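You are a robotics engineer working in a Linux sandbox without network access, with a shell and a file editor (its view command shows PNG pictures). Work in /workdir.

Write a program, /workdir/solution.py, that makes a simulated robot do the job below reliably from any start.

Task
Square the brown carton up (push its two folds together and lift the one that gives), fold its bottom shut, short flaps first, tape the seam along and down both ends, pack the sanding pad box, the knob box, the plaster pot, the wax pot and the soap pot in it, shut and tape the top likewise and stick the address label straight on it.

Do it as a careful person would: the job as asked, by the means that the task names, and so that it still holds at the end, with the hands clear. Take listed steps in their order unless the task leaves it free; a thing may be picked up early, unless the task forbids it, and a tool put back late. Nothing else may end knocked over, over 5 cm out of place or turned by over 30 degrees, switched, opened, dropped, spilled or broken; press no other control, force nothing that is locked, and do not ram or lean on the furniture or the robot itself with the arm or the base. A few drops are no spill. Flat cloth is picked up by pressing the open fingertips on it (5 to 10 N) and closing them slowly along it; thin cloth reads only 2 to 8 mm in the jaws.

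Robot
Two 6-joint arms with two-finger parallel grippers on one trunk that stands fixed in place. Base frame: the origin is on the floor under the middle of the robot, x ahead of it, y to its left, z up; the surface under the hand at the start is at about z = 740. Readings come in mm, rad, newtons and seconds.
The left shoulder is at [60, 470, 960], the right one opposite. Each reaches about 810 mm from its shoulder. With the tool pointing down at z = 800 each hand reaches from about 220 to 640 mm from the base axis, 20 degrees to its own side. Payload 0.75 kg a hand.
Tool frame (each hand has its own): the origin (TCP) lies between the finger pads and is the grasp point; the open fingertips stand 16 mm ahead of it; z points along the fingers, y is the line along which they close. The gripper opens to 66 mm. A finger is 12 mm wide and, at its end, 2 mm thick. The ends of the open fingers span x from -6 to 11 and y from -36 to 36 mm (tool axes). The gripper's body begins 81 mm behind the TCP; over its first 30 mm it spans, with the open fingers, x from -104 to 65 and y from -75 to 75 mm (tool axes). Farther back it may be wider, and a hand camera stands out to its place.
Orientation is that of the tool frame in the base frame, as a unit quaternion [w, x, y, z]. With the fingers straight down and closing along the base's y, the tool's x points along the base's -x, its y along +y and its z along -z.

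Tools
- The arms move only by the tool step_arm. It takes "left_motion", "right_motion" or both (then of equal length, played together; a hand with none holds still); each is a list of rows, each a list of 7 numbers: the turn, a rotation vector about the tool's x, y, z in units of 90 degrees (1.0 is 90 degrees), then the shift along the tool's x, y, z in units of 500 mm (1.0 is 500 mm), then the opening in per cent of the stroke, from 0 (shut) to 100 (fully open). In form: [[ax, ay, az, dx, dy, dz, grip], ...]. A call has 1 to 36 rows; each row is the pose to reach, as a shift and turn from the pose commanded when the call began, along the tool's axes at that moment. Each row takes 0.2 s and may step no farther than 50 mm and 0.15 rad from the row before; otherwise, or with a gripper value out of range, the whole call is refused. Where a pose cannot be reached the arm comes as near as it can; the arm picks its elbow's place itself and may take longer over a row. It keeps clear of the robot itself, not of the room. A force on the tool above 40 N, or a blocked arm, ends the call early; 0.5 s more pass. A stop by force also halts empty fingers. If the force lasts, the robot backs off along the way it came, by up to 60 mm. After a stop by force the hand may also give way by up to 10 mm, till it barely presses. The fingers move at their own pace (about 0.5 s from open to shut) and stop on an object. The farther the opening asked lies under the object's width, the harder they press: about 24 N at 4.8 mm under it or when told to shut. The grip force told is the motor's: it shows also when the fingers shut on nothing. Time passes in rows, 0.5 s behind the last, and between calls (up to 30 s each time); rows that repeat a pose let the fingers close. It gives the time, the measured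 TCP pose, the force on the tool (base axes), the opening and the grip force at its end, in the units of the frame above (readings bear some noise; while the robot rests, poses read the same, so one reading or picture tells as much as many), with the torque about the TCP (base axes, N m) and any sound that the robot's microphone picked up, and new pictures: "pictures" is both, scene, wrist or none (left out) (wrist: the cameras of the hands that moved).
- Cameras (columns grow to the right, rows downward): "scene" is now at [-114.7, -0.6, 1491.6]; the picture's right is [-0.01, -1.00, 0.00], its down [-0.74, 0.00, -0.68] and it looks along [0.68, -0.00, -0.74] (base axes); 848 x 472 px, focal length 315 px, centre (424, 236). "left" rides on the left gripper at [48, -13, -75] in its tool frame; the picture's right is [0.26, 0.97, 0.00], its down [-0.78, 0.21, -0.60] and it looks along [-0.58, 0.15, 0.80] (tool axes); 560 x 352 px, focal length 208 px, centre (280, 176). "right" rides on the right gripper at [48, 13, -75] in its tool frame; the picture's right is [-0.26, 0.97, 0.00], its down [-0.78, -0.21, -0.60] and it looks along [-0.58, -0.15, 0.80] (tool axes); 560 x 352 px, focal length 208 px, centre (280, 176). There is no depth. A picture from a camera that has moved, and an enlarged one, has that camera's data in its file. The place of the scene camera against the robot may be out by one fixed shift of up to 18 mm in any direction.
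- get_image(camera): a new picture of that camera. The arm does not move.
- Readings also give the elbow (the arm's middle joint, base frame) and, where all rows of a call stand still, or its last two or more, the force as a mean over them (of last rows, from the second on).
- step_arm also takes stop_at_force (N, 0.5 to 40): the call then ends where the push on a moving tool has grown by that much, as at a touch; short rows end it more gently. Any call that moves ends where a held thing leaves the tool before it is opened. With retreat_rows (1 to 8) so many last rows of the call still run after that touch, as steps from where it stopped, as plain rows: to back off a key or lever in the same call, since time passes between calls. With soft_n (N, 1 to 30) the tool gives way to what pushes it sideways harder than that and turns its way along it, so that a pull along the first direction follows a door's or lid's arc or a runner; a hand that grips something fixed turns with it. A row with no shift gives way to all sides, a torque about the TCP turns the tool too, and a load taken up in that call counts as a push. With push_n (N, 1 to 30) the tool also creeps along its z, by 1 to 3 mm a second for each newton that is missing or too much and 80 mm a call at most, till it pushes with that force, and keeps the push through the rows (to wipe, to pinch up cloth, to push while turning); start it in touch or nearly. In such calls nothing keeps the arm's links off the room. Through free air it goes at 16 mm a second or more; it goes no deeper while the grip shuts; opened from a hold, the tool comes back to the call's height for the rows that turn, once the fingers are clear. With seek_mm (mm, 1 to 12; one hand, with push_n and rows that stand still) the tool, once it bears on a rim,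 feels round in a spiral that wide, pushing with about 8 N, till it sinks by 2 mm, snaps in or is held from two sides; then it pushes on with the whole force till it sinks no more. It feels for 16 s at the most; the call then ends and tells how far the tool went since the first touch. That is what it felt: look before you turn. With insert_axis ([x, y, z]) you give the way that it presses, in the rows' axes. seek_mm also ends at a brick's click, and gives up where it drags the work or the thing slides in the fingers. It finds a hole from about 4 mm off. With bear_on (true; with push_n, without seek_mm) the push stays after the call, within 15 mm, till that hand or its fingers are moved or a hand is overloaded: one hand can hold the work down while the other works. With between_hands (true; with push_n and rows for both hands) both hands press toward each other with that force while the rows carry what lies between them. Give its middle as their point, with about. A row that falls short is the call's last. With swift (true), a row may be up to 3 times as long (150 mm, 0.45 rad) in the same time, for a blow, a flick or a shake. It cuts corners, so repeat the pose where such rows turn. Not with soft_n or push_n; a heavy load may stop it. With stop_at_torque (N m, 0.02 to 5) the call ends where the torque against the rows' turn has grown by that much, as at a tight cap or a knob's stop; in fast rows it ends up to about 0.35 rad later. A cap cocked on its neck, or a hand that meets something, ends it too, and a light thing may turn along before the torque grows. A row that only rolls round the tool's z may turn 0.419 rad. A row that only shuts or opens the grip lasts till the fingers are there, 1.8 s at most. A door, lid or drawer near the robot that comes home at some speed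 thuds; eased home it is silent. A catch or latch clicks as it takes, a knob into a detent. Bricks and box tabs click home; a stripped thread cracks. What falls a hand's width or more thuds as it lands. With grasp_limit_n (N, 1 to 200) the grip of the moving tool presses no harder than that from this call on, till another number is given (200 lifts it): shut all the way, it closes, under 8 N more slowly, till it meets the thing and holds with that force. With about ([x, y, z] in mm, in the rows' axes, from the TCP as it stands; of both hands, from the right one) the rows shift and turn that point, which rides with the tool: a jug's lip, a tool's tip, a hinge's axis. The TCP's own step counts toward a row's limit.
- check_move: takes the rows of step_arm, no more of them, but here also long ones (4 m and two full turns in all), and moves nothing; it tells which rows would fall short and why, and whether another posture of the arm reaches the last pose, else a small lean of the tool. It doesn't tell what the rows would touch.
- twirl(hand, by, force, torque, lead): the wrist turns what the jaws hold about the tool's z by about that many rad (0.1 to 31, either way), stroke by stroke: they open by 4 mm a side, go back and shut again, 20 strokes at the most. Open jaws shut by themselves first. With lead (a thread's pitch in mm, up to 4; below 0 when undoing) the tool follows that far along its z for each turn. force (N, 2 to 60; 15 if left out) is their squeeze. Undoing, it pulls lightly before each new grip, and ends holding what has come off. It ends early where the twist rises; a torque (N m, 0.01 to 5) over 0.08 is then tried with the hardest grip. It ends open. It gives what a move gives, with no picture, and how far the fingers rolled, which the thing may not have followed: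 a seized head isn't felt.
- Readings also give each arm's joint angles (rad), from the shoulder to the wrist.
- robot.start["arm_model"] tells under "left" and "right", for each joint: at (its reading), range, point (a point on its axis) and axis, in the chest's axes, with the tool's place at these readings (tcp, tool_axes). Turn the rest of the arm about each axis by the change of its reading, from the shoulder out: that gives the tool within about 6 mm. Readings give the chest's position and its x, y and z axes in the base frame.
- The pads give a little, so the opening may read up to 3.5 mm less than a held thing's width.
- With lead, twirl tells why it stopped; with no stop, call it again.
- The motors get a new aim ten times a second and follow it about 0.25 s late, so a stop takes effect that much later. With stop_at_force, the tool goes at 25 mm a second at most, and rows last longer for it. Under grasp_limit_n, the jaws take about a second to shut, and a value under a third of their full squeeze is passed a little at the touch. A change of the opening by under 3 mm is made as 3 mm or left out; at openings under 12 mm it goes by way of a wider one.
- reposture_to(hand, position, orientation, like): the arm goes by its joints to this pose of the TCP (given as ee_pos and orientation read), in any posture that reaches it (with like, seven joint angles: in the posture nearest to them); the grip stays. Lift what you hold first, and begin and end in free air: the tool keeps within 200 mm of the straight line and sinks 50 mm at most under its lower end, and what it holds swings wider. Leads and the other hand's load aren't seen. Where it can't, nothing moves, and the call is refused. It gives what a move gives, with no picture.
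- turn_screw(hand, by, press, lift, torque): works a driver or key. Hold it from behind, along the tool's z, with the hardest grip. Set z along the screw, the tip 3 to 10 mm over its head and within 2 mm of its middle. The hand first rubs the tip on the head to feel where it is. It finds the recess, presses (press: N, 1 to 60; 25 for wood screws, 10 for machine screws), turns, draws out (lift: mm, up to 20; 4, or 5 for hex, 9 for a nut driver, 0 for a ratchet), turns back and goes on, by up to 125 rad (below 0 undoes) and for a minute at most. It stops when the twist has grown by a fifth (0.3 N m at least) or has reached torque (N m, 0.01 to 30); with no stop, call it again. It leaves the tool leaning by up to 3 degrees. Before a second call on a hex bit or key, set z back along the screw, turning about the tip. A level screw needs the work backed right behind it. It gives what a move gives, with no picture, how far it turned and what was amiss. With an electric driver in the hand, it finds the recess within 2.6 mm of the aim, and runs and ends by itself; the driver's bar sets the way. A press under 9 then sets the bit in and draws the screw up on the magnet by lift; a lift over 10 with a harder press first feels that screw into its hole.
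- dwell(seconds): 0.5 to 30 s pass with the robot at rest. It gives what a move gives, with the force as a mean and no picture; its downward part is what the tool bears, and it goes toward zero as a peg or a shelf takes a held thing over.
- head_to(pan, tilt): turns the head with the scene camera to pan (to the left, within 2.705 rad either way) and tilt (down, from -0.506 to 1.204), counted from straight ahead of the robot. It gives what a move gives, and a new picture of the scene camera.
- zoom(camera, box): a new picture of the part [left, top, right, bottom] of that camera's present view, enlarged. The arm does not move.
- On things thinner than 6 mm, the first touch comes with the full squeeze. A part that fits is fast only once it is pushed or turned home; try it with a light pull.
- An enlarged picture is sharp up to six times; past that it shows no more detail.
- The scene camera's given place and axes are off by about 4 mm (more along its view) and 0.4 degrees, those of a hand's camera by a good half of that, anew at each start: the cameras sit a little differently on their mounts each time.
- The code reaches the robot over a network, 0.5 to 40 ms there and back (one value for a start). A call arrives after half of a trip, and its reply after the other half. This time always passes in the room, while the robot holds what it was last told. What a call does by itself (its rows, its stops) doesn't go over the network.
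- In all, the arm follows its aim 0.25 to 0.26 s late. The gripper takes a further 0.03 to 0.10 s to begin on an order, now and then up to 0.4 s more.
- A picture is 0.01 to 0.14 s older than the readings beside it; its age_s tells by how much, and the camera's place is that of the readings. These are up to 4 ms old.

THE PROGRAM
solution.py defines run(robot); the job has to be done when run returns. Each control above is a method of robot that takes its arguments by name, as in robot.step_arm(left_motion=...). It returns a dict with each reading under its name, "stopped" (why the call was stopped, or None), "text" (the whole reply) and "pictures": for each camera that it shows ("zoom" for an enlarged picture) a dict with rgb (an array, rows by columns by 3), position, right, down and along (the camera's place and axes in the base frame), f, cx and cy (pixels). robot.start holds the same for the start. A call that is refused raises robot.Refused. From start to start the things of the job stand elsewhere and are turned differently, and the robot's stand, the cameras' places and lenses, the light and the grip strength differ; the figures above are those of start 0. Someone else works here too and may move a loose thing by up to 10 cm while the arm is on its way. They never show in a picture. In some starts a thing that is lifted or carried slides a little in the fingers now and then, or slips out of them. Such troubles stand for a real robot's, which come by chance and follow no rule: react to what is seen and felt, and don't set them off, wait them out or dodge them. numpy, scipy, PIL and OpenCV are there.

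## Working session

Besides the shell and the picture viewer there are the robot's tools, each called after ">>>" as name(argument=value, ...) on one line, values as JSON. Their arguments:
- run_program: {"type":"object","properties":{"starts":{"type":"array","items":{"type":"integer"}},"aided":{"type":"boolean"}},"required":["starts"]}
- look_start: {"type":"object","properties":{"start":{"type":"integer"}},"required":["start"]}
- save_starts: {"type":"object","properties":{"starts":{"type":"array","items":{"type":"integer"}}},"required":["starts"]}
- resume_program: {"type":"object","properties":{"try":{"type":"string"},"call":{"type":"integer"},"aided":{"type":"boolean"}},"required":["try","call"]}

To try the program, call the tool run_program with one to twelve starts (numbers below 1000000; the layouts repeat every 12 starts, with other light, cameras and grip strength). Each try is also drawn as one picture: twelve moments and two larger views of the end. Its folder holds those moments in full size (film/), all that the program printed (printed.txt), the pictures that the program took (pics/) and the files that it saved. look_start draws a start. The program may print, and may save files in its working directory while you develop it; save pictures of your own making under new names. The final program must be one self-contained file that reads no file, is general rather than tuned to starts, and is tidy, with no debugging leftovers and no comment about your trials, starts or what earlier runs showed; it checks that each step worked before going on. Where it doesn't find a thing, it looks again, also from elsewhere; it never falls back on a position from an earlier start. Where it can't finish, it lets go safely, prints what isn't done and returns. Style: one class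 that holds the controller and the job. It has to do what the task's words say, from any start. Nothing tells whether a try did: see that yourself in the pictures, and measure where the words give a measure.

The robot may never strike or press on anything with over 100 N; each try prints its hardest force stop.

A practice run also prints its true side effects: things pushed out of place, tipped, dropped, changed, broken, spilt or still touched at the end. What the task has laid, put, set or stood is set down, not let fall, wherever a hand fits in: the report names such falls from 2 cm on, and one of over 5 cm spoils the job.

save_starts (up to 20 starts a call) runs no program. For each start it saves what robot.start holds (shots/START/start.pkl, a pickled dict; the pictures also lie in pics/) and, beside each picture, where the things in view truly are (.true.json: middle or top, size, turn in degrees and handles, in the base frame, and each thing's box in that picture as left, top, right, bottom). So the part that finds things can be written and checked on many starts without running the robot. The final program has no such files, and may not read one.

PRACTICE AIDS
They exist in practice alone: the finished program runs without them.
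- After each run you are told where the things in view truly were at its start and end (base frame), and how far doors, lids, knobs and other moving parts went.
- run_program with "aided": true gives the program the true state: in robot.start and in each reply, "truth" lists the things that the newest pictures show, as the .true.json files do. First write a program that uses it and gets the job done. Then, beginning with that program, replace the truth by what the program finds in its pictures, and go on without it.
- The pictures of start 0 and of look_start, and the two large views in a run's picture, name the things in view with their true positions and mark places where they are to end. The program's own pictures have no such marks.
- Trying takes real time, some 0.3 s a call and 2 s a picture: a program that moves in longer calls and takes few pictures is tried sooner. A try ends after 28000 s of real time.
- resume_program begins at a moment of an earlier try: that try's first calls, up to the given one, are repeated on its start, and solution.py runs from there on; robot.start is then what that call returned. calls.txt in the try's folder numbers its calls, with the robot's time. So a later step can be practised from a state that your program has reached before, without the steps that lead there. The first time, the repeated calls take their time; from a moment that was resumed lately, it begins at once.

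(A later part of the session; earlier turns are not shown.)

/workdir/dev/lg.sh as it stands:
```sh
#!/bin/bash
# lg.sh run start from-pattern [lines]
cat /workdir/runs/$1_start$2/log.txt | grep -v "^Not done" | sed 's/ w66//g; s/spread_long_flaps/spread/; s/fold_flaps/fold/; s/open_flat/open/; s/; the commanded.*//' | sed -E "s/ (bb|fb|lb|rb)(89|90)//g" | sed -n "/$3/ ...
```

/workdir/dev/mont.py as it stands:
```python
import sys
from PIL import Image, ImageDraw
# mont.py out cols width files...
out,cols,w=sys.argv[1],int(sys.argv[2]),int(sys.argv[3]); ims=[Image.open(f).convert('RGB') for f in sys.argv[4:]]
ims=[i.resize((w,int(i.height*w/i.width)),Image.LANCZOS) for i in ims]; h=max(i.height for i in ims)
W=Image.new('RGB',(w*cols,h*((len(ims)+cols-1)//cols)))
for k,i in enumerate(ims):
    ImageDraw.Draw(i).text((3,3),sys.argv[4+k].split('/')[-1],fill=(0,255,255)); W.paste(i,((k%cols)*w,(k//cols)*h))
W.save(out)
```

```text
truly, parts that move: brown carton back bottom flap turns from 90 (shut) to 0 (open) degrees: 0 at the start, -7.7 to 37.3 on the way, 14.3 at the end; brown carton back wall turns from 90 (shut) to 0 (open) degrees: 178 at the start, 45 to 178 on the way, 90.9 at the end; brown carton front bottom flap turns from 90 (shut) to 0 (open) degrees: 0 at the start, -7.7 to 63.5 on the way, 32 at the end; brown carton left bottom flap turns from 90 (shut) to 0 (open) degrees: 0 at the start, -0.8 to 112.7 on the way, 86.7 at the end; brown carton left wall turns from 90 (shut) to 0 (open) degrees: 2 at the start, 2 to 135 on the way, 89.1 at the end; brown carton back top flap turns from 90 (shut) to 0 (open) degrees: 0 at the start, -1.3 to 0.1 on the way, -1.1 at the end; brown carton front top flap turns from 90 (shut) to 0 (open) degrees: 0 at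 the start, -1.6 to 1.1 on the way, 1 at the end; brown carton left top flap turns from 90 (shut) to 0 (open) degrees: 0 at the start, -0.1 to 0 on the way, -0.1 at the end

start 19: the program ran to its end; ended at 303 s after 210 calls; force stops 0; side effects: none; picture: runs/067_start19/film.png
truly, at the start (base frame, mm): brown carton middle [471.0, 67.0, 742.0], turned -107.0 degrees; sanding pad box middle [400.0, 382.0, 766.0], turned -179.0 degrees; brown carton inside top [429.0, 80.0, 828.0], turned -107.0 degrees; knob box middle [442.0, 471.0, 769.0], turned -179.0 degrees; plaster pot middle [443.0, 293.0, 780.0], turned -179.0 degrees; wax pot middle [356.0, 470.0, 769.0], turned -179.0 degrees; soap pot middle [356.0, 292.0, 783.0], turned -179.0 degrees; address label middle [448.0, -448.0, 815.0], turned -84.0 degrees; brown carton back bottom flap middle [332.0, -68.0, 752.0], turned to 0.0 degrees (shut 90.0, open 0.0); brown carton back wall middle [421.0, -96.0, 752.0], turned to 178.0 degrees (shut 90.0, open 0.0); brown carton front bottom flap middle [381.0, 94.0, 742.0], turned to 0.0 degrees (shut 90.0, open 0.0); brown carton left bottom flap middle [395.0, 127.0, 749.0], turned to 0.0 degrees (shut 90.0, open 0.0); brown carton left wall middle [481.0, 100.0, 749.0], turned to 2.0 degrees (shut 90.0, open 0.0); brown carton back top flap middle [511.0, -123.0, 752.0], turned to 0.0 degrees (shut 90.0, open 0.0); brown carton front top flap middle [561.0, 39.0, 742.0], turned to 0.0 degrees (shut 90.0, open 0.0); brown carton left top flap middle [567.0, 74.0, 749.0], turned to 0.0 degrees (shut 90.0, open 0.0)
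truly, at the end (base frame, mm): brown carton middle [309.0, 64.0, 876.0], turned -66.0 degrees; sanding pad box middle [400.0, 382.0, 766.0], turned -179.0 degrees; brown carton inside top [388.0, 99.0, 921.0], turned -66.0 degrees; knob box middle [442.0, 471.0, 769.0], turned -179.0 degrees; plaster pot middle [443.0, 293.0, 780.0], turned -179.0 degrees; wax pot middle [356.0, 470.0, 769.0], turned -179.0 degrees; soap pot middle [356.0, 292.0, 783.0], turned -179.0 degrees; address label middle [448.0, -448.0, 815.0], turned -84.0 degrees; label feeder middle [473.0, -445.0, 777.0], turned -84.0 degrees; goods board middle [400.0, 382.0, 744.0], turned -179.0 degrees; brown carton left wall middle [340.0, 209.0, 876.0], turned to 88.9 degrees (shut 90.0, open 0.0); brown carton left bottom flap middle [357.0, 170.0, 925.0], turned to 87.2 degrees (shut 90.0, open 0.0); red tape gun middle [422.0, -298.0, 769.0], turned 0.0 degrees; brown carton left top flap middle [340.0, 208.0, 787.0], turned to 1.4 degrees (shut 90.0, open 0.0)
truly, parts that move: brown carton back bottom flap turns from 90 (shut) to 0 (open) degrees: 0 at the start, -8.6 to 36.1 on the way, 12 at the end; brown carton back wall turns from 90 (shut) to 0 (open) degrees: 178 at the start, 45 to 178 on the way, 91.1 at the end; brown carton front bottom flap turns from 90 (shut) to 0 (open) degrees: 0 at the start, -8.3 to 66.5 on the way, 33.9 at the end; brown carton left bottom flap turns from 90 (shut) to 0 (open) degrees: 0 at the start, -0.9 to 108.2 on the way, 87.2 at the end; brown carton left wall turns from 90 (shut) to 0 (open) degrees: 2 at the start, 2 to 135 on the way, 88.9 at the end; brown carton back top flap turns from 90 (shut) to 0 (open) degrees: 0 at the start, -1.3 to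 0.9 on the way, -1.3 at the end; brown carton front top flap turns from 90 (shut) to 0 (open) degrees: 0 at the start, -1.6 to 1.4 on the way, 1.4 at the end; brown carton left top flap turns from 90 (shut) to 0 (open) degrees: 0 at the start, 0 to 1.4 on the way, 1.4 at the end

start 20: the program ran to its end; ended at 300 s after 212 calls; force stops 0; side effects: none; picture: runs/067_start20/film.png
truly, at the start (base frame, mm): brown carton middle [464.0, 107.0, 742.0], turned -82.0 degrees; sanding pad box middle [569.0, 364.0, 766.0], turned 84.0 degrees; brown carton inside top [420.0, 101.0, 828.0], turned -82.0 degrees; knob box middle [652.0, 312.0, 769.0], turned 84.0 degrees; plaster pot middle [475.0, 332.0, 780.0], turned 84.0 degrees; wax pot middle [661.0, 397.0, 769.0], turned 84.0 degrees; soap pot middle [484.0, 418.0, 783.0], turned 84.0 degrees; address label middle [406.0, -450.0, 815.0], turned -83.0 degrees; brown carton back bottom flap middle [396.0, -75.0, 752.0], turned to 0.0 degrees (shut 90.0, open 0.0); brown carton front bottom flap middle [371.0, 94.0, 742.0], turned to 0.0 degrees (shut 90.0, open 0.0); brown carton left bottom flap middle [370.0, 129.0, 749.0], turned to 0.0 degrees (shut 90.0, open 0.0); brown carton back wall middle [488.0, -61.0, 752.0], turned to 178.0 degrees (shut 90.0, open 0.0); goods board middle [569.0, 364.0, 744.0], turned 84.0 degrees; brown carton left wall middle [459.0, 142.0, 749.0], turned to 2.0 degrees (shut 90.0, open 0.0); red tape gun middle [433.0, -289.0, 769.0], turned 5.0 degrees; brown carton left top flap middle [548.0, 155.0, 749.0], turned to 0.0 degrees (shut 90.0, open 0.0)
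truly, at the end (base frame, mm): brown carton middle [325.0, 98.0, 876.0], turned -69.0 degrees; sanding pad box middle [569.0, 364.0, 766.0], turned 84.0 degrees; knob box middle [652.0, 312.0, 769.0], turned 84.0 degrees; plaster pot middle [475.0, 332.0, 780.0], turned 84.0 degrees; wax pot middle [661.0, 397.0, 769.0], turned 84.0 degrees; soap pot middle [484.0, 418.0, 783.0], turned 84.0 degrees; address label middle [406.0, -450.0, 815.0], turned -83.0 degrees; label feeder middle [432.0, -447.0, 777.0], turned -83.0 degrees; brown carton left wall middle [363.0, 242.0, 876.0], turned to 89.1 degrees (shut 90.0, open 0.0); brown carton left bottom flap middle [378.0, 201.0, 926.0], turned to 86.8 degrees (shut 90.0, open 0.0); brown carton left top flap middle [363.0, 242.0, 787.0], turned to -0.0 degrees (shut 90.0, open 0.0); red tape gun middle [433.0, -289.0, 769.0], turned 5.0 degrees
truly, parts that move: brown carton back bottom flap turns from 90 (shut) to 0 (open) degrees: 0 at the start, -8 to 38.8 on the way, 14.3 at the end; brown carton front bottom flap turns from 90 (shut) to 0 (open) degrees: 0 at the start, -8.8 to 64.3 on the way, 32.9 at the end; brown carton left bottom flap turns from 90 (shut) to 0 (open) degrees: 0 at the start, -1.3 to 114.9 on the way, 86.8 at the end; brown carton back wall turns from 90 (shut) to 0 (open) degrees: 178 at the start, 45 to 178 on the way, 90.9 at the end; brown carton left wall turns from 90 (shut) to 0 (open) degrees: 2 at the start, 2 to 135 on the way, 89.1 at the end; brown carton left top flap turns from 90 (shut) to 0 (open) degrees: 0 at the start, 0 to 0 on the way, -0 at the end; brown carton front top flap turns from 90 (shut) to 0 (open) degrees: 0 at the start, -3.1 to 0.9 on the way, 0.9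 at the end; brown carton back top flap turns from 90 (shut) to 0 (open) degrees: 0 at the start, -1 to 0.2 on the way, -0.5 at the end

start 21: the program ran to its end; ended at 297 s after 210 calls; force stops 0; side effects: none; picture: runs/067_start21/film.png
truly, at the start (base frame, mm): brown carton middle [398.0, 42.0, 742.0], turned -83.0 degrees; sanding pad box middle [431.0, 379.0, 766.0], turned -166.0 degrees; brown carton inside top [354.0, 37.0, 828.0], turned -83.0 degrees; knob box middle [453.0, 474.0, 769.0], turned -166.0 degrees; plaster pot middle [493.0, 301.0, 780.0], turned -166.0 degrees; wax pot middle [370.0, 454.0, 769.0], turned -166.0 degrees; soap pot middle [409.0, 281.0, 783.0], turned -166.0 degrees; address label middle [330.0, -505.0, 815.0], turned -90.0 degrees; goods board middle [431.0, 379.0, 744.0], turned -166.0 degrees; brown carton left bottom flap middle [305.0, 67.0, 749.0], turned to 0.0 degrees (shut 90.0, open 0.0); brown carton front bottom flap middle [305.0, 31.0, 742.0], turned to 0.0 degrees (shut 90.0, open 0.0); brown carton left wall middle [394.0, 77.0, 749.0], turned to 2.0 degrees (shut 90.0, open 0.0); brown carton back bottom flap middle [325.0, -137.0, 752.0], turned to 0.0 degrees (shut 90.0, open 0.0); brown carton back wall middle [418.0, -126.0, 752.0], turned to 178.0 degrees (shut 90.0, open 0.0); brown carton left top flap middle [483.0, 88.0, 749.0], turned to 0.0 degrees (shut 90.0, open 0.0); brown carton front top flap middle [491.0, 53.0, 742.0], turned to 0.0 degrees (shut 90.0, open 0.0)
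truly, at the end (base frame, mm): brown carton middle [351.0, -151.0, 876.0], turned -32.0 degrees; sanding pad box middle [431.0, 379.0, 766.0], turned -166.0 degrees; knob box middle [453.0, 474.0, 769.0], turned -166.0 degrees; plaster pot middle [493.0, 301.0, 780.0], turned -166.0 degrees; wax pot middle [370.0, 454.0, 769.0], turned -166.0 degrees; soap pot middle [409.0, 281.0, 783.0], turned -166.0 degrees; address label middle [330.0, -505.0, 815.0], turned -90.0 degrees; label feeder middle [356.0, -505.0, 777.0], turned -90.0 degrees; goods board middle [431.0, 379.0, 744.0], turned -166.0 degrees; red tape gun middle [405.0, -332.0, 769.0], turned 8.0 degrees
truly, parts that move: brown carton left bottom flap turns from 90 (shut) to 0 (open) degrees: 0 at the start, -0.7 to 107 on the way, 88.8 at the end; brown carton front bottom flap turns from 90 (shut) to 0 (open) degrees: 0 at the start, -7.4 to 89.4 on the way, 51.5 at the end; brown carton left wall turns from 90 (shut) to 0 (open) degrees: 2 at the start, 2 to 135 on the way, 91.9 at the end; brown carton back bottom flap turns from 90 (shut) to 0 (open) degrees: 0 at the start, -7.4 to 90.3 on the way, 52 at the end; brown carton back wall turns from 90 (shut) to 0 (open) degrees: 178 at the start, 45 to 178 on the way, 88.1 at the end; brown carton left top flap turns from 90 (shut) to 0 (open) degrees: 0 at the start, -0.1 to 0 on the way, -0.1 at the end; brown carton front top flap turns from 90 (shut) to 0 (open) degrees: 0 at the start, -1.3 to 1.3 on the way, 1.3 at the end; brown carton back top flap turns from 90 (shut) to 0 (open) degrees: 0 at the start, -0.4 to 0.9 on the way, 0.1 at the end

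start 22: the program ran to its end; ended at 306 s after 223 calls; force stops 0; side effects: none; picture: runs/067_start22/film.png
truly, at the start (base frame, mm): sanding pad box middle [390.0, 419.0, 766.0], turned -172.0 degrees; brown carton inside top [391.0, 120.0, 828.0], turned -97.0 degrees; knob box middle [422.0, 512.0, 769.0], turned -172.0 degrees; plaster pot middle [444.0, 335.0, 780.0], turned -172.0 degrees; wax pot middle [337.0, 500.0, 769.0], turned -172.0 degrees; soap pot middle [358.0, 323.0, 783.0], turned -172.0 degrees; address label middle [370.0, -449.0, 815.0], turned -99.0 degrees; brown carton back bottom flap middle [320.0, -42.0, 752.0], turned to 0.0 degrees (shut 90.0, open 0.0); brown carton front bottom flap middle [342.0, 127.0, 742.0], turned to 0.0 degrees (shut 90.0, open 0.0); brown carton back wall middle [413.0, -54.0, 752.0], turned to 178.0 degrees (shut 90.0, open 0.0); brown carton left bottom flap middle [350.0, 161.0, 749.0], turned to 0.0 degrees (shut 90.0, open 0.0); brown carton left wall middle [440.0, 149.0, 749.0], turned to 2.0 degrees (shut 90.0, open 0.0); brown carton back top flap middle [506.0, -66.0, 752.0], turned to 0.0 degrees (shut 90.0, open 0.0); brown carton front top flap middle [528.0, 102.0, 742.0], turned to 0.0 degrees (shut 90.0, open 0.0); brown carton left top flap middle [529.0, 138.0, 749.0], turned to 0.0 degrees (shut 90.0, open 0.0); goods board middle [390.0, 419.0, 744.0], turned -172.0 degrees
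truly, at the end (base frame, mm): brown carton middle [446.0, 74.0, 876.0], turned -34.0 degrees; sanding pad box middle [390.0, 419.0, 766.0], turned -172.0 degrees; brown carton inside top [494.0, 146.0, 921.0], turned -34.0 degrees; knob box middle [422.0, 512.0, 769.0], turned -172.0 degrees; plaster pot middle [444.0, 335.0, 780.0], turned -172.0 degrees; wax pot middle [337.0, 500.0, 769.0], turned -172.0 degrees; soap pot middle [358.0, 323.0, 783.0], turned -172.0 degrees; address label middle [370.0, -449.0, 815.0], turned -99.0 degrees; label feeder middle [395.0, -453.0, 777.0], turned -99.0 degrees; goods board middle [390.0, 419.0, 744.0], turned -172.0 degrees; brown carton left wall middle [393.0, 214.0, 876.0], turned to 89.6 degrees (shut 90.0, open 0.0); red tape gun middle [431.0, -303.0, 769.0], turned -4.0 degrees; brown carton left bottom flap middle [428.0, 190.0, 926.0], turned to 85.7 degrees (shut 90.0, open 0.0)
truly, parts that move: brown carton back bottom flap turns from 90 (shut) to 0 (open) degrees: 0 at the start, -7.3 to 48 on the way, 16 at the end; brown carton front bottom flap turns from 90 (shut) to 0 (open) degrees: 0 at the start, -8.4 to 64.6 on the way, 30.5 at the end; brown carton back wall turns from 90 (shut) to 0 (open) degrees: 178 at the start, 45 to 178 on the way, 90.4 at the end; brown carton left bottom flap turns from 90 (shut) to 0 (open) degrees: 0 at the start, -1.1 to 106.8 on the way, 85.7 at the end; brown carton left wall turns from 90 (shut) to 0 (open) degrees: 2 at the start, 2 to 135 on the way, 89.6 at the end; brown carton back top flap turns from 90 (shut) to 0 (open) degrees: 0 at the start, -4.5 to 1.3 on the way, 1.3 at the end; brown carton front top flap turns from 90 (shut) to 0 (open) degrees: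 0 at the start, -1.5 to 0.9 on the way, 0.9 at the end; brown carton left top flap turns from 90 (shut) to 0 (open) degrees: 0 at the start, -0.1 to 0 on the way, -0.1 at the end

start 23: the program ran to its end; ended at 712 s after 551 calls; force stops 0; side effects: none; picture: runs/067_start23/film.png
truly, at the start (base frame, mm): brown carton middle [453.0, 77.0, 742.0], turned -96.0 degrees; sanding pad box middle [461.0, 391.0, 766.0], turned 32.0 degrees; brown carton inside top [409.0, 82.0, 828.0], turned -96.0 degrees; knob box middle [470.0, 293.0, 769.0], turned 32.0 degrees; plaster pot middle [378.0, 446.0, 780.0], turned 32.0 degrees; wax pot middle [543.0, 338.0, 769.0], turned 32.0 degrees; soap pot middle [452.0, 491.0, 783.0], turned 32.0 degrees; address label middle [414.0, -449.0, 815.0], turned -93.0 degrees; brown carton back bottom flap middle [341.0, -82.0, 752.0], turned to 0.0 degrees (shut 90.0, open 0.0); brown carton back wall middle [435.0, -92.0, 752.0], turned to 178.0 degrees (shut 90.0, open 0.0); brown carton front bottom flap middle [360.0, 87.0, 742.0], turned to 0.0 degrees (shut 90.0, open 0.0); brown carton left bottom flap middle [368.0, 122.0, 749.0], turned to 0.0 degrees (shut 90.0, open 0.0); brown carton left wall middle [457.0, 112.0, 749.0], turned to 2.0 degrees (shut 90.0, open 0.0); brown carton back top flap middle [528.0, -102.0, 752.0], turned to 0.0 degrees (shut 90.0, open 0.0); goods board middle [461.0, 391.0, 744.0], turned 32.0 degrees; brown carton front top flap middle [546.0, 67.0, 742.0], turned to 0.0 degrees (shut 90.0, open 0.0)
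truly, at the end (base frame, mm): brown carton middle [429.0, 16.0, 792.0], turned -21.0 degrees; sanding pad box middle [465.0, -91.0, 764.0], turned 157.0 degrees; knob box middle [469.0, -93.0, 801.0], turned 158.0 degrees; plaster pot middle [418.0, -31.0, 774.0], turned 38.0 degrees; soap pot middle [384.0, -102.0, 777.0], turned -96.0 degrees; address label middle [414.0, -449.0, 815.0], turned -93.0 degrees; label feeder middle [440.0, -450.0, 777.0], turned -93.0 degrees; goods board middle [461.0, 391.0, 744.0], turned 32.0 degrees; red tape gun middle [423.0, -302.0, 769.0], turned 0.0 degrees
truly, parts that move: brown carton back bottom flap turns from 90 (shut) to 0 (open) degrees: 0 at the start, -6.6 to 90.3 on the way, 90 at the end; brown carton back wall turns from 90 (shut) to 0 (open) degrees: 178 at the start, 45 to 178 on the way, 91 at the end; brown carton front bottom flap turns from 90 (shut) to 0 (open) degrees: 0 at the start, -7 to 90.1 on the way, 90 at the end; brown carton left bottom flap turns from 90 (shut) to 0 (open) degrees: 0 at the start, -0.8 to 107.2 on the way, 89.7 at the end; brown carton left wall turns from 90 (shut) to 0 (open) degrees: 2 at the start, 2 to 135 on the way, 89 at the end; brown carton back top flap turns from 90 (shut) to 0 (open) degrees: 0 at the start, -10.1 to 45.5 on the way, 23.1 at the end; brown carton front top flap turns from 90 (shut) to 0 (open) degrees: 0 at the start, -5.7 to 30.5 on the way, 12.7 at the end; brown carton left top flap turns from 90 (shut) to 0 (open) degrees: 0 at the start, -0.1 to 102.9 on the way, 83 at the end
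```

```bash
cd /workdir
for s in 12 13 14 21 22 23; do grep -h "saved c3\|Trying\|MOVED" runs/067_start$s/log.txt | cut -c1-120; echo; done; W=230 dev/lg.sh 067 18 'step 4' 28
```

```text
== saved c3 at call 140 t 204.8 wall 610
   [166] MOVED brown carton (339,-116,877) -41.0 -> (334,-128,876) -36.0 90
   [171] MOVED brown carton (334,-129,876) -36.0 -> (351,-178,876) -19.0 90
Trying to shut and tape the bottom: the carton is not seen.
   [183] MOVED brown carton (351,-187,876) -15.0 -> (300,56,876) -73.0 90
Trying to shut and tape the bottom: the work lies out of reach.
Trying to shut and tape the bottom: the work lies out of reach.

== saved c3 at call 140 t 202.0 wall 536
   [165] MOVED brown carton (344,-109,876) -41.0 -> (339,-122,876) -35.0 90
   [170] MOVED brown carton (338,-124,876) -34.0 -> (365,-171,876) -17.0 90
Trying to shut and tape the bottom: the carton is not seen.
   [182] MOVED brown carton (363,-177,876) -14.0 -> (336,129,876) -64.0 90
Trying to shut and tape the bottom: the work lies out of reach.
Trying to shut and tape the bottom: the carton is not seen.

== saved c3 at call 138 t 200.9 wall 610
   [166] MOVED brown carton (345,-107,876) -38.0 -> (344,-120,879) -31.0 90
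   [168] MOVED brown carton (344,-120,879) -31.0 -> (333,-144,876) -29.0 90
   [185] MOVED brown carton (328,-169,876) -24.0 -> (325,-181,876) -23.0 90
Trying to shut and tape the bottom: the flaps do not shut.
   [198] MOVED brown carton (322,-196,876) -18.0 -> (334,-5,876) -65.0 90
Trying to shut and tape the bottom: the work lies out of reach.
Trying to shut and tape the bottom: the carton is not seen.

== saved c3 at call 140 t 203.2 wall 500
   [166] MOVED brown carton (345,-112,876) -44.0 -> (339,-127,876) -38.0 90
   [171] MOVED brown carton (340,-128,876) -38.0 -> (352,-151,876) -33.0 90
Trying to shut and tape the bottom: the carton is not seen.
Trying to shut and tape the bottom: the work lies out of reach.
Trying to shut and tape the bottom: the work lies out of reach.

== saved c3 at call 143 t 204.4 wall 611
   [170] MOVED brown carton (339,-107,876) -41.0 -> (335,-119,876) -36.0 90
   [175] MOVED brown carton (335,-120,876) -36.0 -> (336,-140,877) -30.0 90
   [177] MOVED brown carton (336,-140,877) -30.0 -> (327,-180,876) -26.0 90
   [185] MOVED brown carton (327,-178,876) -26.0 -> (323,-194,876) -19.0 90
   [189] MOVED brown carton (322,-195,876) -19.0 -> (319,-228,876) -13.0 90
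Trying to shut and tape the bottom: the carton is not seen.
   [194] MOVED brown carton (319,-228,876) -13.0 -> (299,-215,876) -14.0 90
   [196] MOVED brown carton (299,-215,876) -14.0 -> (446,74,876) -34.0 90
Trying to shut and tape the bottom: the work lies out of reach.
Trying to shut and tape the bottom: the work lies out of reach.

== saved c3 at call 142 t 202.1 wall 541
   [172] MOVED brown carton (352,-113,876) -38.0 -> (348,-131,876) -33.0 90
   [290] MOVED brown carton (495,-41,792) -112.0 -> (463,34,803) -41.0 89
   [501] MOVED brown carton (461,32,792) -40.0 -> (465,53,792) -38.0 90
   [501] MOVED sanding pad box (462,-81,764) 140.0 -> (470,-61,764) 142.0 0
   [501] MOVED knob box (465,-84,801) 141.0 -> (473,-63,801) 143.0 0
   [501] MOVED plaster pot (434,-9,774) 20.0 -> (440,11,775) 22.0 0
   [501] MOVED wax pot (366,-6,767) -3.0 -> (372,12,767) -1.0 0
   [501] MOVED soap pot (384,-66,777) -114.0 -> (391,-47,778) -113.0 0
   [507] MOVED sanding pad box (470,-60,765) 142.0 -> (473,-64,764) 141.0 0
   [507] MOVED knob box (473,-63,802) 143.0 -> (476,-67,801) 142.0 0
   [507] MOVED plaster pot (441,11,775) 22.0 -> (443,6,774) 22.0 0
   [507] MOVED wax pot (372,12,768) -1.0 -> (373,6,767) -2.0 0
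   [512] MOVED brown carton (468,48,792) -38.0 -> (436,29,792) -24.0 90
   [512] MOVED sanding pad box (473,-64,764) 141.0 -> (468,-80,764) 154.0 0
   [512] MOVED knob box (476,-67,801) 142.0 -> (471,-82,801) 155.0 0
   [512] MOVED plaster pot (443,6,774) 23.0 -> (423,-18,775) 36.0 0
   [512] MOVED wax pot (373,6,767) -2.0 -> (354,-35,767) 12.0 0
   [512] MOVED soap pot (392,-51,777) -112.0 -> (385,-87,777) -99.0 0
   [514] MOVED brown carton (436,29,792) -24.0 -> (430,15,792) -21.0 90
   [514] MOVED sanding pad box (468,-80,764) 154.0 -> (466,-92,764) 157.0 0
   [514] MOVED knob box (471,-82,801) 155.0 -> (470,-93,801) 158.0 0
   [514] MOVED plaster pot (423,-18,775) 36.0 -> (419,-31,774) 38.0 0
   [514] MOVED wax pot (354,-35,767) 12.0 -> (351,-51,767) 14.0 0
   [514] MOVED soap pot (385,-87,777) -99.0 -> (385,-103,778) -96.0 0
Trying to shut and tape the top: the carton is not seen.
Trying to shut and tape the top: the carton is not seen.
Trying to shut and tape the top: the carton is not seen.

== step 4 shut and tape the bottom
[143] see carton (393,-45)-39.9 0.54  | true (392,-46)-39.0
[144] see carton (393,-45)-39.9 0.54  | true (392,-46)-39.0
[146] spread:5 | l(-3,87,252) e(-2,2,-2)1d F(0,-0,4) w36 | r(-3,-86,252) e(-2,3,-2)1d F(0,1,3) w37 || (337,-115,876)-39/90 fb0.8 ft1.1 lw91 rb1.2
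[151] spread:7 | l(3,105,255) e(-9,-15,2)2d F(3,-10,-0) w37 | r(1,-121,252) e(2,1,-0)1d F(8,8,0) w37 || (334,-119,876)-38/90 bb-8 fb-8 ft1.1 lw90 rb1.2
[153] spread:8 | l(3,91,320) e(2,-2,-1)0d F(-1,1,-4) w36 | r(1,-92,318) e(0,-1,-3)1d F(1,-1,-3) w37 || (338,-113,876)-39/90 bb-1.4 fb-1.3 ft1.0 lw90 rb1.2
[155] fold:26 | l(-127,-72,251) e(3,-5,5)0d F(-0,1,2) w65 | r(136,-68,244) e(4,-1,-2)0d F(-1,-1,2) || (338,-113,876)-39/90 bb-1.4 fb-1.3 lw90 rb1.2
[160] fold:28 | l(-73,-65,192) e(1,2,-4)1d F(3,-8,15) w64 | r(69,-72,191) e(-6,-1,-5)3d F(2,4,13) w65 || (333,-111,876)-39/90 bb-1.4 fb5 lb107 lw89 rb109
[162] fold:29 | r(60,-44,199) e(-10,-0,-4)3d F(-10,-3,14) w52 || (334,-109,876)-39/90 bb-1.4 fb58 lb107 lw89 rb102
   [164] STOPPED stopped in row 9 (right hand): the held thing left the tool
[165] fold:30 | l(-136,-59,235) e(2,-0,-2)1d F(2,-6,-1) w65 || (339,-105,876)-41/90 bb-1.4 fb60 ft-1.4 lb87 lw92 rb104
[167] fold:31 | l(-47,77,255) e(0,-1,2)2d F(2,-1,3) w65 || (339,-105,876)-41/90 bb-1.4 fb60 ft-1.6 lb87 lw92 rb105
   [169] MOVED brown carton (339,-105,876) -41.0 -> (335,-117,876) -36.0 90
[169] fold:32 | l(-44,27,245) e(12,10,1)2d F(1,12,4) || (335,-117,876)-36/90 bb30 fb63 lw88 rb105
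[171] see carton (389,-48)-36.2 0.41  | true (389,-49)-36.0
[172] fold:34 | l(-47,24,233) e(20,14,-3)3d F(6,9,2) || (335,-118,876)-36/90 bb37 fb64 lw88 rb105
   [174] MOVED brown carton (335,-118,876) -36.0 -> (358,-169,876) -19.0 90
[174] fold:36 | r(138,-43,259) e(-2,1,5)1d F(13,5,0) || (358,-169,876)-19/90 bb17 fb32 lb84 lw91 rb86
[176] fold:38 | l(-64,-3,174) e(-3,2,-14)3d F(-0,0,5) w51 || (357,-177,876)-16/90 bb17 fb32 lb111 lw89 rb84
[178] fold:39 | r(189,-180,320) e(-2,-0,5)1d F(9,1,1) || (357,-177,876)-16/90 bb17 bt-1.3 fb32 lb112 lw89 rb84
[181] see carton None 0.23  | true (382,-94)-16.0
Trying to shut and tape the bottom: the carton is not seen.
[181] withdraw:0 | l(-64,-3,173) e(-3,2,-16)3d F(1,0,4) w51 | r(151,-515,257) e(-4,4,-1)2d F(3,-1,2) || (357,-177,876)-16/90 bb17 bt-1.3 fb32 lb113 lw89 rb84
   [186] MOVED brown carton (357,-176,876) -16.0 -> (332,87,876) -67.0 90
[187] withdraw:1 | l(-501,383,256) e(1,0,-2)1d F(3,0,2) w51 | r(154,-519,257) e(-3,-1,-1)1d F(0,-1,2) || (332,87,876)-67/90 lb87 lw89
[189] see carton None 0.18  | true ?
[192] see carton None 0.31  | true (413,120)-67.0
Trying to shut and tape the bottom: the carton is not seen.
```

```bash
cd /workdir && W=200 dev/lg.sh 067 23 'fold:26' 14; echo; W=200 dev/lg.sh 061 7 'fold:2' 16; echo;  W=200 dev/lg.sh 067 23 'step 11' 22 | grep -v MOVED; grep -n "fold_flaps:3[468]" runs/067_start23/log.txt | tail -3 | cut -c1-220; ls runs/067_start18/*fold*; grep -n "def fold_flaps" -A44 runs/061_start7/solution.py 2>/dev/null | tail -32
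```

```text
[154] fold:26 | l(-131,-67,243) e(2,1,-2)0d F(-0,-1,3) | r(135,-66,244) e(5,0,-1)1d F(6,2,1) || (353,-112,876)-39/90 bb-1.4 fb-1.3 lw91
[158] fold:28 | l(-72,-67,194) e(0,-1,-2)1d F(0,-2,16) w65 | r(69,-70,191) e(-5,-0,-5)3d F(-4,0,14) w65 || (351,-112,876)-39/90 bb-1.4 lb107 lw91 rb108
[160] fold:29 | r(59,-42,199) e(-9,2,-4)3d F(-10,-4,14) w53 || (352,-111,876)-39/90 bb-1.4 fb57 lb107 lw91 rb102
   [162] STOPPED stopped in row 8 (right hand): the held thing left the tool
[163] fold:30 | l(-134,-61,239) e(3,-3,2)1d F(2,-6,-2) || (358,-103,876)-43/90 bb-1.4 fb60 ft-1.9 lb87 lw92 rb105
[165] fold:31 | l(-42,79,261) e(5,-2,7)2d F(-0,-0,7) || (358,-103,876)-43/90 bb-1.1 fb60 ft-1.9 lb87 lw92 rb105
[167] fold:32 | l(-38,26,249) e(17,5,5)1d F(2,9,4) || (352,-112,876)-39/90 bb36 fb63 ft-0.9 lw88 rb106
[169] see carton (398,-56)-41.9 0.33  | true (408,-46)-39.0
[170] fold:34 | l(-46,18,235) e(18,7,-2)1d F(4,8,3) || (352,-113,876)-38/90 bb48 fb63 lw88 rb106
   [172] MOVED brown carton (352,-113,876) -38.0 -> (348,-131,876) -33.0 90
[172] fold:36 | r(136,-27,257) e(-0,3,4)1d F(-3,-1,-3) || (348,-131,876)-33/90 bb48 fb58 lw88
[174] fold:38 | l(-52,-5,196) e(5,-7,7)2d F(1,-2,15) w52 || (348,-132,876)-33/90 lw88
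[176] fold:39 | r(198,-158,316) e(-2,3,2)1d F(10,2,1) || (348,-132,876)-33/90 lw88
[179] see carton (392,-61)-33.2 0.40  | true (398,-61)-33.0

[154] fold:22 | l(-133,-71,244) e(0,2,-1)1d F(0,-1,2) | r(135,-72,247) e(3,-1,2)1d F(1,-0,4) || (335,-113,876)-37/90 bb-1.4 fb-1.4 lb-1.4 lw90
[159] fold:24 | l(-78,-69,194) e(2,-1,-2)1d F(4,-4,16) | r(73,-70,192) e(-5,5,-4)3d F(-10,-0,12) w65 || (330,-110,876)-37/90 bb-1.4 fb3.0 lb107 lw88 rb108
[161] fold:25 | r(66,-43,199) e(-8,4,-4)3d F(-3,1,16) w49 || (330,-110,876)-37/90 bb-1.4 fb60 lb107 lw88 rb100
[163] fold:26 | l(-140,-62,236) e(-3,-1,1)1d F(1,-6,-2) || (333,-108,878)-39/90 bb-1.4 fb62 lb88 lw89 rb105
[165] fold:27 | l(-50,78,259) e(-1,2,5)0d F(1,1,3) || (333,-108,878)-39/90 bb-1.4 fb62 lb88 lw90 rb105
[167] fold:28 | l(-43,4,237) e(6,1,7)1d F(4,2,8) || (333,-125,876)-33/90 bb46 fb65 lw88 rb105
[169] fold:29 | l(-50,-5,224) e(8,2,7)1d F(4,0,11) || (333,-125,876)-33/90 bb54 fb66 lw88 rb105
[171] fold:30 | r(141,-67,261) e(0,2,0)0d F(10,3,1) w62 || (333,-130,880)-31/90 bb56 fb65 lw88
[173] fold:32 | l(-58,-16,194) e(-1,-3,5)1d F(0,0,16) w52 || (335,-133,876)-33/90 lw89
[175] fold:33 | r(197,-168,320) e(-1,-1,-1)0d F(8,1,2) w62 || (335,-133,876)-33/90 lw89
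[178] see carton (388,-62)-32.7 0.41  | true (382,-60)-33.0
[179] see tape gun (422,-300)-1.0 0.69  | true (422,-298)0.0
[181] take_gun:6 | r(380,-310,828) e(4,7,5)1d F(1,-0,2) w46 gun(43,-12,76)(-50,6,75)
      check [-2.  -1.3] 0.81
[188] take_gun:11 | r(373,-321,748) e(-1,-3,1)1d F(1,1,2) w46 gun(50,-25,-5)(-43,-5,-5)
[191] take_gun:13 | r(373,-319,745) e(-0,-0,-2)1d F(-0,-1,4) w22 gun(51,-23,-8)(-42,-1,-8)

== step 11 shut and tape the top
[483] see carton (409,-38)-40.7 0.50  | true (410,-34)-41.0
[484] see carton (409,-38)-40.7 0.50  | true (410,-34)-41.0
[486] spread:5 | l(-3,85,171) e(-4,0,0)1d F(1,-2,2) w36 | r(-0,-88,171) e(-1,-1,-0)0d F(1,2,2) w36 || (465,35,792)-41/90 ft1.0 lw88
[491] spread:7 | l(-2,106,171) e(-12,-11,2)1d F(4,-10,-0) w37 | r(-0,-119,169) e(2,3,-0)1d F(9,8,-2) w37 || (461,32,792)-40/90 bt-10 ft-6
[493] spread:8 | l(-1,94,236) e(1,3,-2)0d F(1,0,-4) w36 | r(1,-93,233) e(-1,-2,-5)0d F(-0,-1,-3) w36 || (461,32,792)-40/90 bt-1.4 ft-1.4 lw88
[495] fold:26 | l(-131,-71,171) e(0,-1,8)2d F(-1,-0,3) | r(133,-71,161) e(0,-1,-2)1d F(2,0,2) || (461,32,792)-40/90 bt-1.4 lw88
[499] fold:28 | l(-69,-67,116) e(2,-2,0)0d F(1,-3,7) | r(68,-68,113) e(-4,2,-3)2d F(-10,-3,6) || (461,32,792)-40/90 bt3.4 lt98 lw88 rt101
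[501] fold:29 | r(63,-42,118) e(-6,-1,-5)3d F(-14,-9,4) w54 || (465,53,792)-38/90 bt44 lt103 lw88 rt103
[503] fold:30 | l(-133,-59,155) e(5,-2,0)1d F(2,-5,-4) || (466,53,792)-38/90 bt44 lt85 lw88 rt103
[505] fold:31 | l(-48,77,170) e(-0,0,-0)1d F(2,-1,2) || (466,53,792)-38/90 bt44 ft-1.4 lt85 rt103
[507] fold:32 | l(-39,55,162) e(34,27,2)4d F(4,16,9) || (468,48,792)-38/90 bt45 ft20 lt86 rt103
240:[510] fold_flaps:34 | l(-43,33,155) e(29,18,1)3d F(13,2,-1) w66 || (468,48,792)-38/90 bt46 ft30 lt87 lw89 rb90 rt103
247:[512] fold_flaps:36 | r(149,-56,174) e(0,1,-1)1d F(-4,-0,-3) w66 || (436,29,792)-24/90 bt23 fb90 ft19 lb90 lt85 lw89 rt86
254:[514] fold_flaps:38 | l(-54,-2,118) e(5,-3,12)2d F(-5,7,23) w53 || (430,15,792)-21/90 bt23 fb90 ft15 lb90 lt84 lw89 rt86
runs/067_start18/156_fold_26.jpg
runs/067_start18/161_fold_28.jpg
runs/067_start18/163_fold_29.jpg
runs/067_start18/166_fold_30.jpg
runs/067_start18/168_fold_31.jpg
runs/067_start18/170_fold_32.jpg
runs/067_start18/173_fold_34.jpg
runs/067_start18/175_fold_36.jpg
runs/067_start18/177_fold_38.jpg
runs/067_start18/179_fold_39.jpg
978-                             (0, force * c, -force * s), flap=1)
979-
980-        shorts = [short(-8, 135, 5), short(-12, 62, 10), short(0, 62, 10), short(30, 58, 12, 3), short(60, 48, 18, 4),
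981-                  short(85, 38, 25, 6), both((31, 44, -3), 30, 66, push=(0, 0, -14))]
982-        near_long = [self.fork(rim, 'right', (31, 44, -3), roll, gap, push=(0, 0, -14))
983-                     for roll, gap in ((50, 66), (65, 66), (80, 66), (92, 66), (92, 50))]
984-        leave = [self.fork(rim, 'left', tip, roll, 66)
985-                 for tip, roll in (((31, 50, 8), 25), ((-25, 56, 40), 20), ((-30, 75, 120), 0))]
986-        self.spread_long_flaps(rim)
987-        self.move(**self.per_hand(shorts[:2]))
988-        self.settle(*HANDS, within=2.5)
989-        self.move(**self.per_hand(shorts[2:]), step=10)
990-        self.move(right=near_long, swing=4, ramp=True)
991-        self.move(left=leave[:2], step=12)
992-        self.move(left=[leave[2], far_long(-10, -20, 0, radius=120), far_long(-18, -20, 0)])
993-        self.move(left=[far_long(0, -25, 0), far_long(20, -25, 1), far_long(45, -25, 3), far_long(62, -20, 4)], step=10)
994-        self.move(left=far_long(69, 0, 6, radius=70), swing=4)
995-        self.move(right=[self.fork(rim, 'right', tip, 92, 62, splay=splay)
996-                         for tip, splay in (((29, 46, 3), 0), ((-18, 46, 28), 3), ((-40, 10, 50), 15))], step=12)
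997-        self.move(left=self.fork(rim, 'left', (60, 72, 3), 0, 52, 42, 0, (0, 0, -12)), step=8, ramp=True)
998-        self.shift(right=vec(-20, -110, 60))
999-        self.park('right')
1000-
1001-    def hold_shut(self, base):
1002-        """See that the left hand holds the long flaps down astride the seam, or press them down anew."""
1003-        for _ in range(3):
1004-            carton = self.see_carton(base + WALL + CARD, None, 50)
1005-            rim = Way(carton.p + (base + WALL - 0.5) * Z, carton.R)
1006-            along, aside, up = (self.point('left') - rim.p) @ rim.R
1007-            if abs(along + 60) < 20 and abs(aside) < 14 and up < 13:
1008-                return Way(rim.p + 2.5 * Z, rim.R)
1009-            if up < 70:
```

```bash
cd /workdir && python dev/mont.py tmp/m.png 3 620 runs/067_start18/{160_fold_28,162_fold_29,169_fold_32,172_fold_34,174_fold_36,176_fold_38}.jpg 2>&1 || ls runs/067_start18
```

```text
Traceback (most recent call last):
  File "/workdir/dev/mont.py", line 4, in <module>
    out,cols,w=sys.argv[1],int(sys.argv[2]),int(sys.argv[3]); ims=[Image.open(f).convert('RGB') for f in sys.argv[4:]]
                                                                   ~~~~~~~~~~^^^
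FileNotFoundError: [Errno 2] No such file or directory: 'runs/067_start18/160_fold_28.jpg'
039_see.png
039_see.view
040_see.png
040_see.view
041_see.png
041_see.view
044_slide9.jpg
047_slide11.jpg
049_slide12.jpg
051_slide14.jpg
053_slide14.jpg
055_slide15.jpg
057_see.png
057_see.view
060_open_19.jpg
065_open_22.jpg
067_open_22.jpg
069_open_26.jpg
074_open_26.jpg
079_open_29.jpg
081_open_29.jpg
083_open_32.jpg
085_open_37.jpg
087_open_38.jpg
089_open_39.jpg
091_open_40.jpg
093_open_41.jpg
095_open_42.jpg
097_open_43.jpg
099_open_44.jpg
102_open_46.jpg
104_open_47.jpg
106_see.png
106_see.view
109_stand8.jpg
112_stand10.jpg
114_stand11.jpg
116_stand12.jpg
118_stand14.jpg
120_stand15.jpg
122_stand16.jpg
124_stand17.jpg
126_stand18.jpg
128_stand19.jpg
130_stand21.jpg
132_carry5.jpg
134_carry6.jpg
136_carry8.jpg
138_carry9.jpg
140_carry10.jpg
142_see.png
142_see.view
143_see.png
143_see.view
144_see.png
144_see.view
147_sprea5.jpg
152_sprea7.jpg
154_sprea8.jpg
156_fold_26.jpg
161_fold_28.jpg
163_fold_29.jpg
166_fold_30.jpg
168_fold_31.jpg
170_fold_32.jpg
171_see.png
171_see.view
173_fold_34.jpg
175_fold_36.jpg
177_fold_38.jpg
179_fold_39.jpg
181_see.png
181_see.view
182_withd0.jpg
188_withd1.jpg
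189_see.png
189_see.view
192_see.png
192_see.view
194_withd0.jpg
200_withd1.jpg
201_see.png
201_see.view
204_see.png
204_see.view
206_withd0.jpg
212_withd1.jpg
213_fail0.jpg
c1.pkl
c2.pkl
c3.pkl
calls.txt
film
film.png
log.txt
pics
printed.txt
solution.py
```

```bash
cd /workdir && python dev/mont.py tmp/m.png 3 640 runs/067_start18/{161_fold_28,163_fold_29,170_fold_32,173_fold_34,175_fold_36,177_fold_38}.jpg
```

```text
(no output)
```

View /workdir/tmp/m.png

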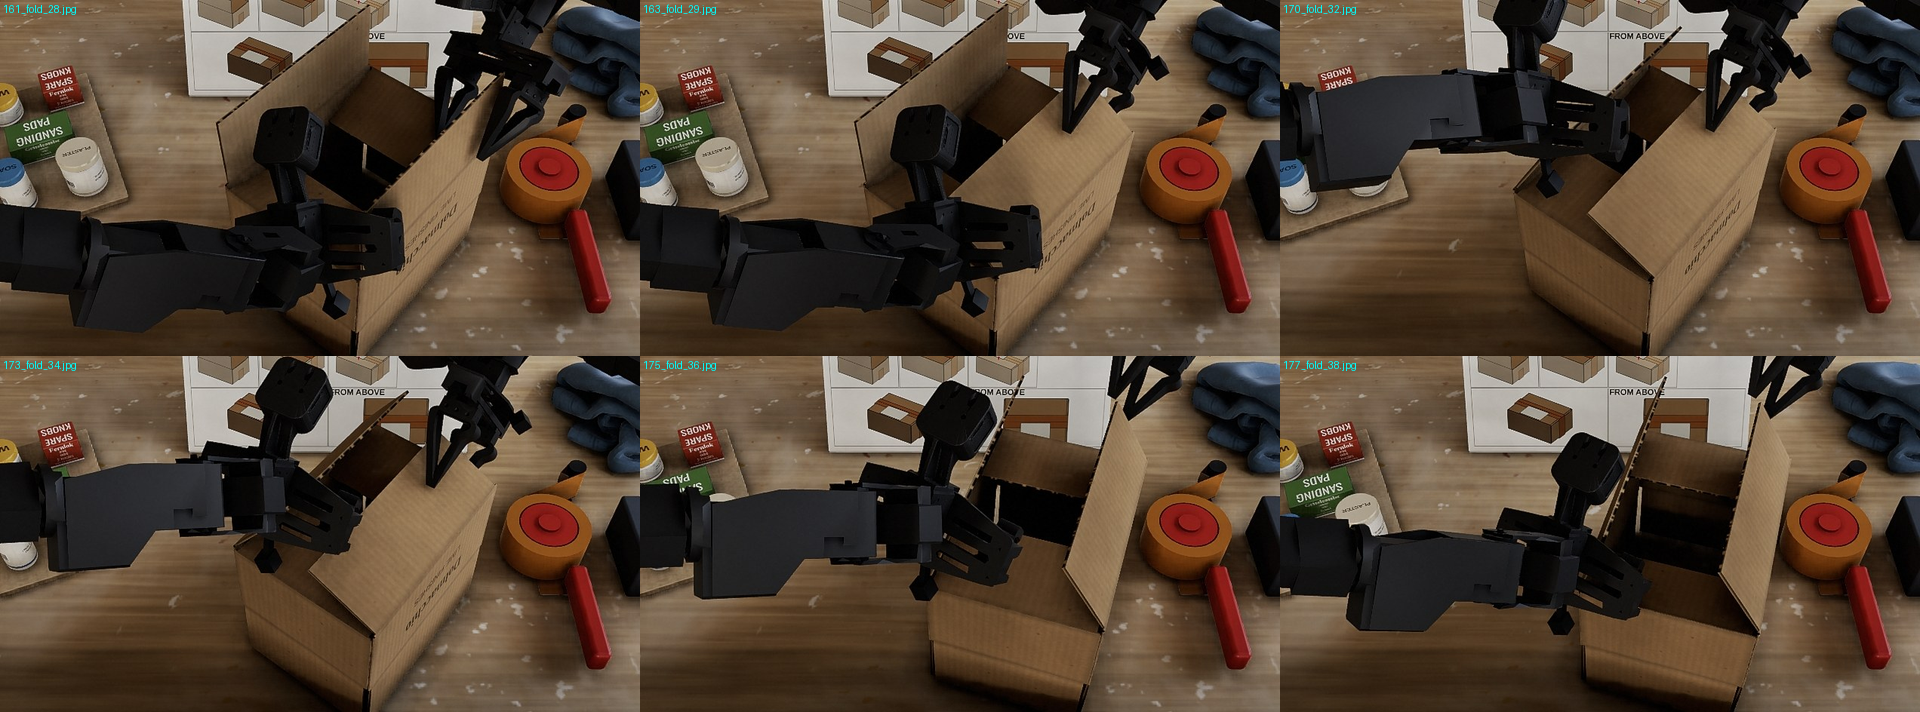

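```bash
cd /workdir
cat dev/off.py; grep -h "see carton" runs/067_start{12,13,15,16,17,19,20,21,22}/log.txt | grep -v "true ?" | awk '$1!~/\[14[0-9]\]/' | head -40
```

```text
# offline use: from off import *
import glob, os, sys, pickle, json
os.chdir('/workdir')
exec(''.join(open(f).read() for f in sorted(glob.glob('src/[0-8]*.py'))))
from PIL import Image
np.set_printoptions(precision=1, suppress=True, linewidth=200)
P = Packer.__new__(Packer)
def loadview(f):
    v, truth = pickle.load(open(f + '.view', 'rb')); return View(np.array(Image.open(f + '.png').convert('RGB')), *v[1:]), truth
def draw(view, lines, im=None, col=(0, 255, 0)):
    im = view.rgb.copy() if im is None else im
    for a, b in project(view, lines): cv2.line(im, tuple(((a - .5) * 16).astype(int)), tuple(((b - .5) * 16).astype(int)), col, 1, cv2.LINE_AA, 4)
    return im
def fmt(q): return (np.degrees(q)).round().astype(int).tolist()
def follow(h, path):
    span=max(np.linalg.norm(w.p-w.R[:,2]*199.7-SHOULDER*vec(1,SIDE[h],1)) for w in path)
    try: return f'ease {ease(h,path):.2f} span {span:.0f} '+' '.join(str(fmt(inverse(h,w.p,w.R))).replace(' ','') for w in (path if len(path)<4 else [path[0],path[len(path)//2],path[-1]]))
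    except Trouble: return f'UNREACH span {span:.0f}'
[168] see carton (386,-53)-35.3 0.41  | true (388,-60)-36.0
[178] see carton None 0.24  | true (374,-104)-16.0
[189] see carton (449,-114)-33.3 0.33  | true (384,80)-73.0
[201] see carton (506,-176)-33.6 0.33  | true (384,80)-73.0
[167] see carton (388,-50)-34.6 0.37  | true (391,-53)-35.0
[177] see carton None 0.27  | true (387,-94)-14.0
[188] see carton (447,-109)-34.0 0.35  | true (414,166)-64.0
[200] see carton None 0.25  | true (414,166)-64.0
[168] see carton (392,-41)-38.4 0.36  | true (390,-42)-39.0
[178] see carton None 0.16  | true (372,-90)-24.0
[189] see carton None 0.26  | true (412,118)-69.0
[201] see carton None 0.25  | true (412,118)-69.0
[139] see carton (409,-34)-36.4 0.52  | true (410,-38)-36.0
[156] see carton (396,-44)-39.0 0.55  | true (398,-49)-38.0
[157] see carton (396,-44)-39.0 0.56  | true (398,-49)-38.0
[182] see carton (395,-48)-35.8 0.39  | true (399,-52)-36.0
[192] see carton None 0.20  | true (378,-104)-23.0
[203] see carton None 0.29  | true (418,103)-68.0
[215] see carton None 0.31  | true (418,103)-68.0
[169] see carton (397,-49)-35.6 0.41  | true (392,-50)-36.0
[179] see carton None 0.20  | true (378,-98)-19.0
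[190] see carton None 0.31  | true (412,122)-68.0
[202] see carton None 0.32  | true (412,122)-68.0
[168] see carton (391,-53)-33.8 0.35  | true (390,-52)-34.0
[178] see carton None 0.32  | true (374,-96)-17.0
[189] see carton (449,-114)-33.1 0.33  | true (389,98)-66.0
[201] see carton None 0.22  | true (389,98)-66.0
[170] see carton (387,-55)-34.8 0.37  | true (387,-58)-35.0
[180] see carton None 0.24  | true (371,-102)-18.0
[191] see carton None 0.30  | true (406,128)-69.0
[203] see carton None 0.27  | true (406,128)-69.0
[168] see carton (396,-86)-48.3 0.35  | true (395,-60)-38.0
[178] see carton None 0.32  | true (396,-78)-33.0
[189] see carton (497,-113)-72.1 0.41  | true (395,-76)-32.0
[201] see carton (586,-133)-71.5 0.34  | true (395,-76)-32.0
[172] see carton (392,-61)-39.3 0.32  | true (389,-50)-36.0
[182] see carton (363,-104)-26.9 0.39  | true (366,-102)-26.0
[191] see carton None 0.27  | true (338,-144)-13.0
```

```bash
cd /workdir && ls runs/067_start{12,13,19,21,23}/*see.png | tr '\n' ' ' | sed 's/runs\/067_start//g; s/_see.png//g'; python dev/mont.py tmp/m.png 2 800 runs/067_start12/189_see.png runs/067_start21/189_see.png runs/067_start23/179_see.png runs/067_start19/141_see.png
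```

```text
12/039 12/040 12/041 12/058 12/105 12/140 12/141 12/142 12/168 12/178 12/186 12/189 12/198 12/201 13/039 13/040 13/041 13/056 13/105 13/140 13/141 13/142 13/167 13/177 13/185 13/188 13/197 13/200 19/039 19/040 19/041 19/056 19/104 19/140 19/141 19/142 19/168 19/178 19/186 19/189 19/198 19/201 21/039 21/040 21/041 21/057 21/105 21/140 21/141 21/142 21/168 21/178 21/186 21/189 21/198 21/201 23/039 23/040 23/041 23/056 23/105 23/142 23/143 23/144 23/169 23/179 23/180 23/262 23/263 23/283 23/284 23/299 23/300 23/336 23/337 23/371 23/372 23/408 23/409 23/447 23/448 23/483 23/484 23/509 23/519 23/527 23/530 23/539 23/542 
```

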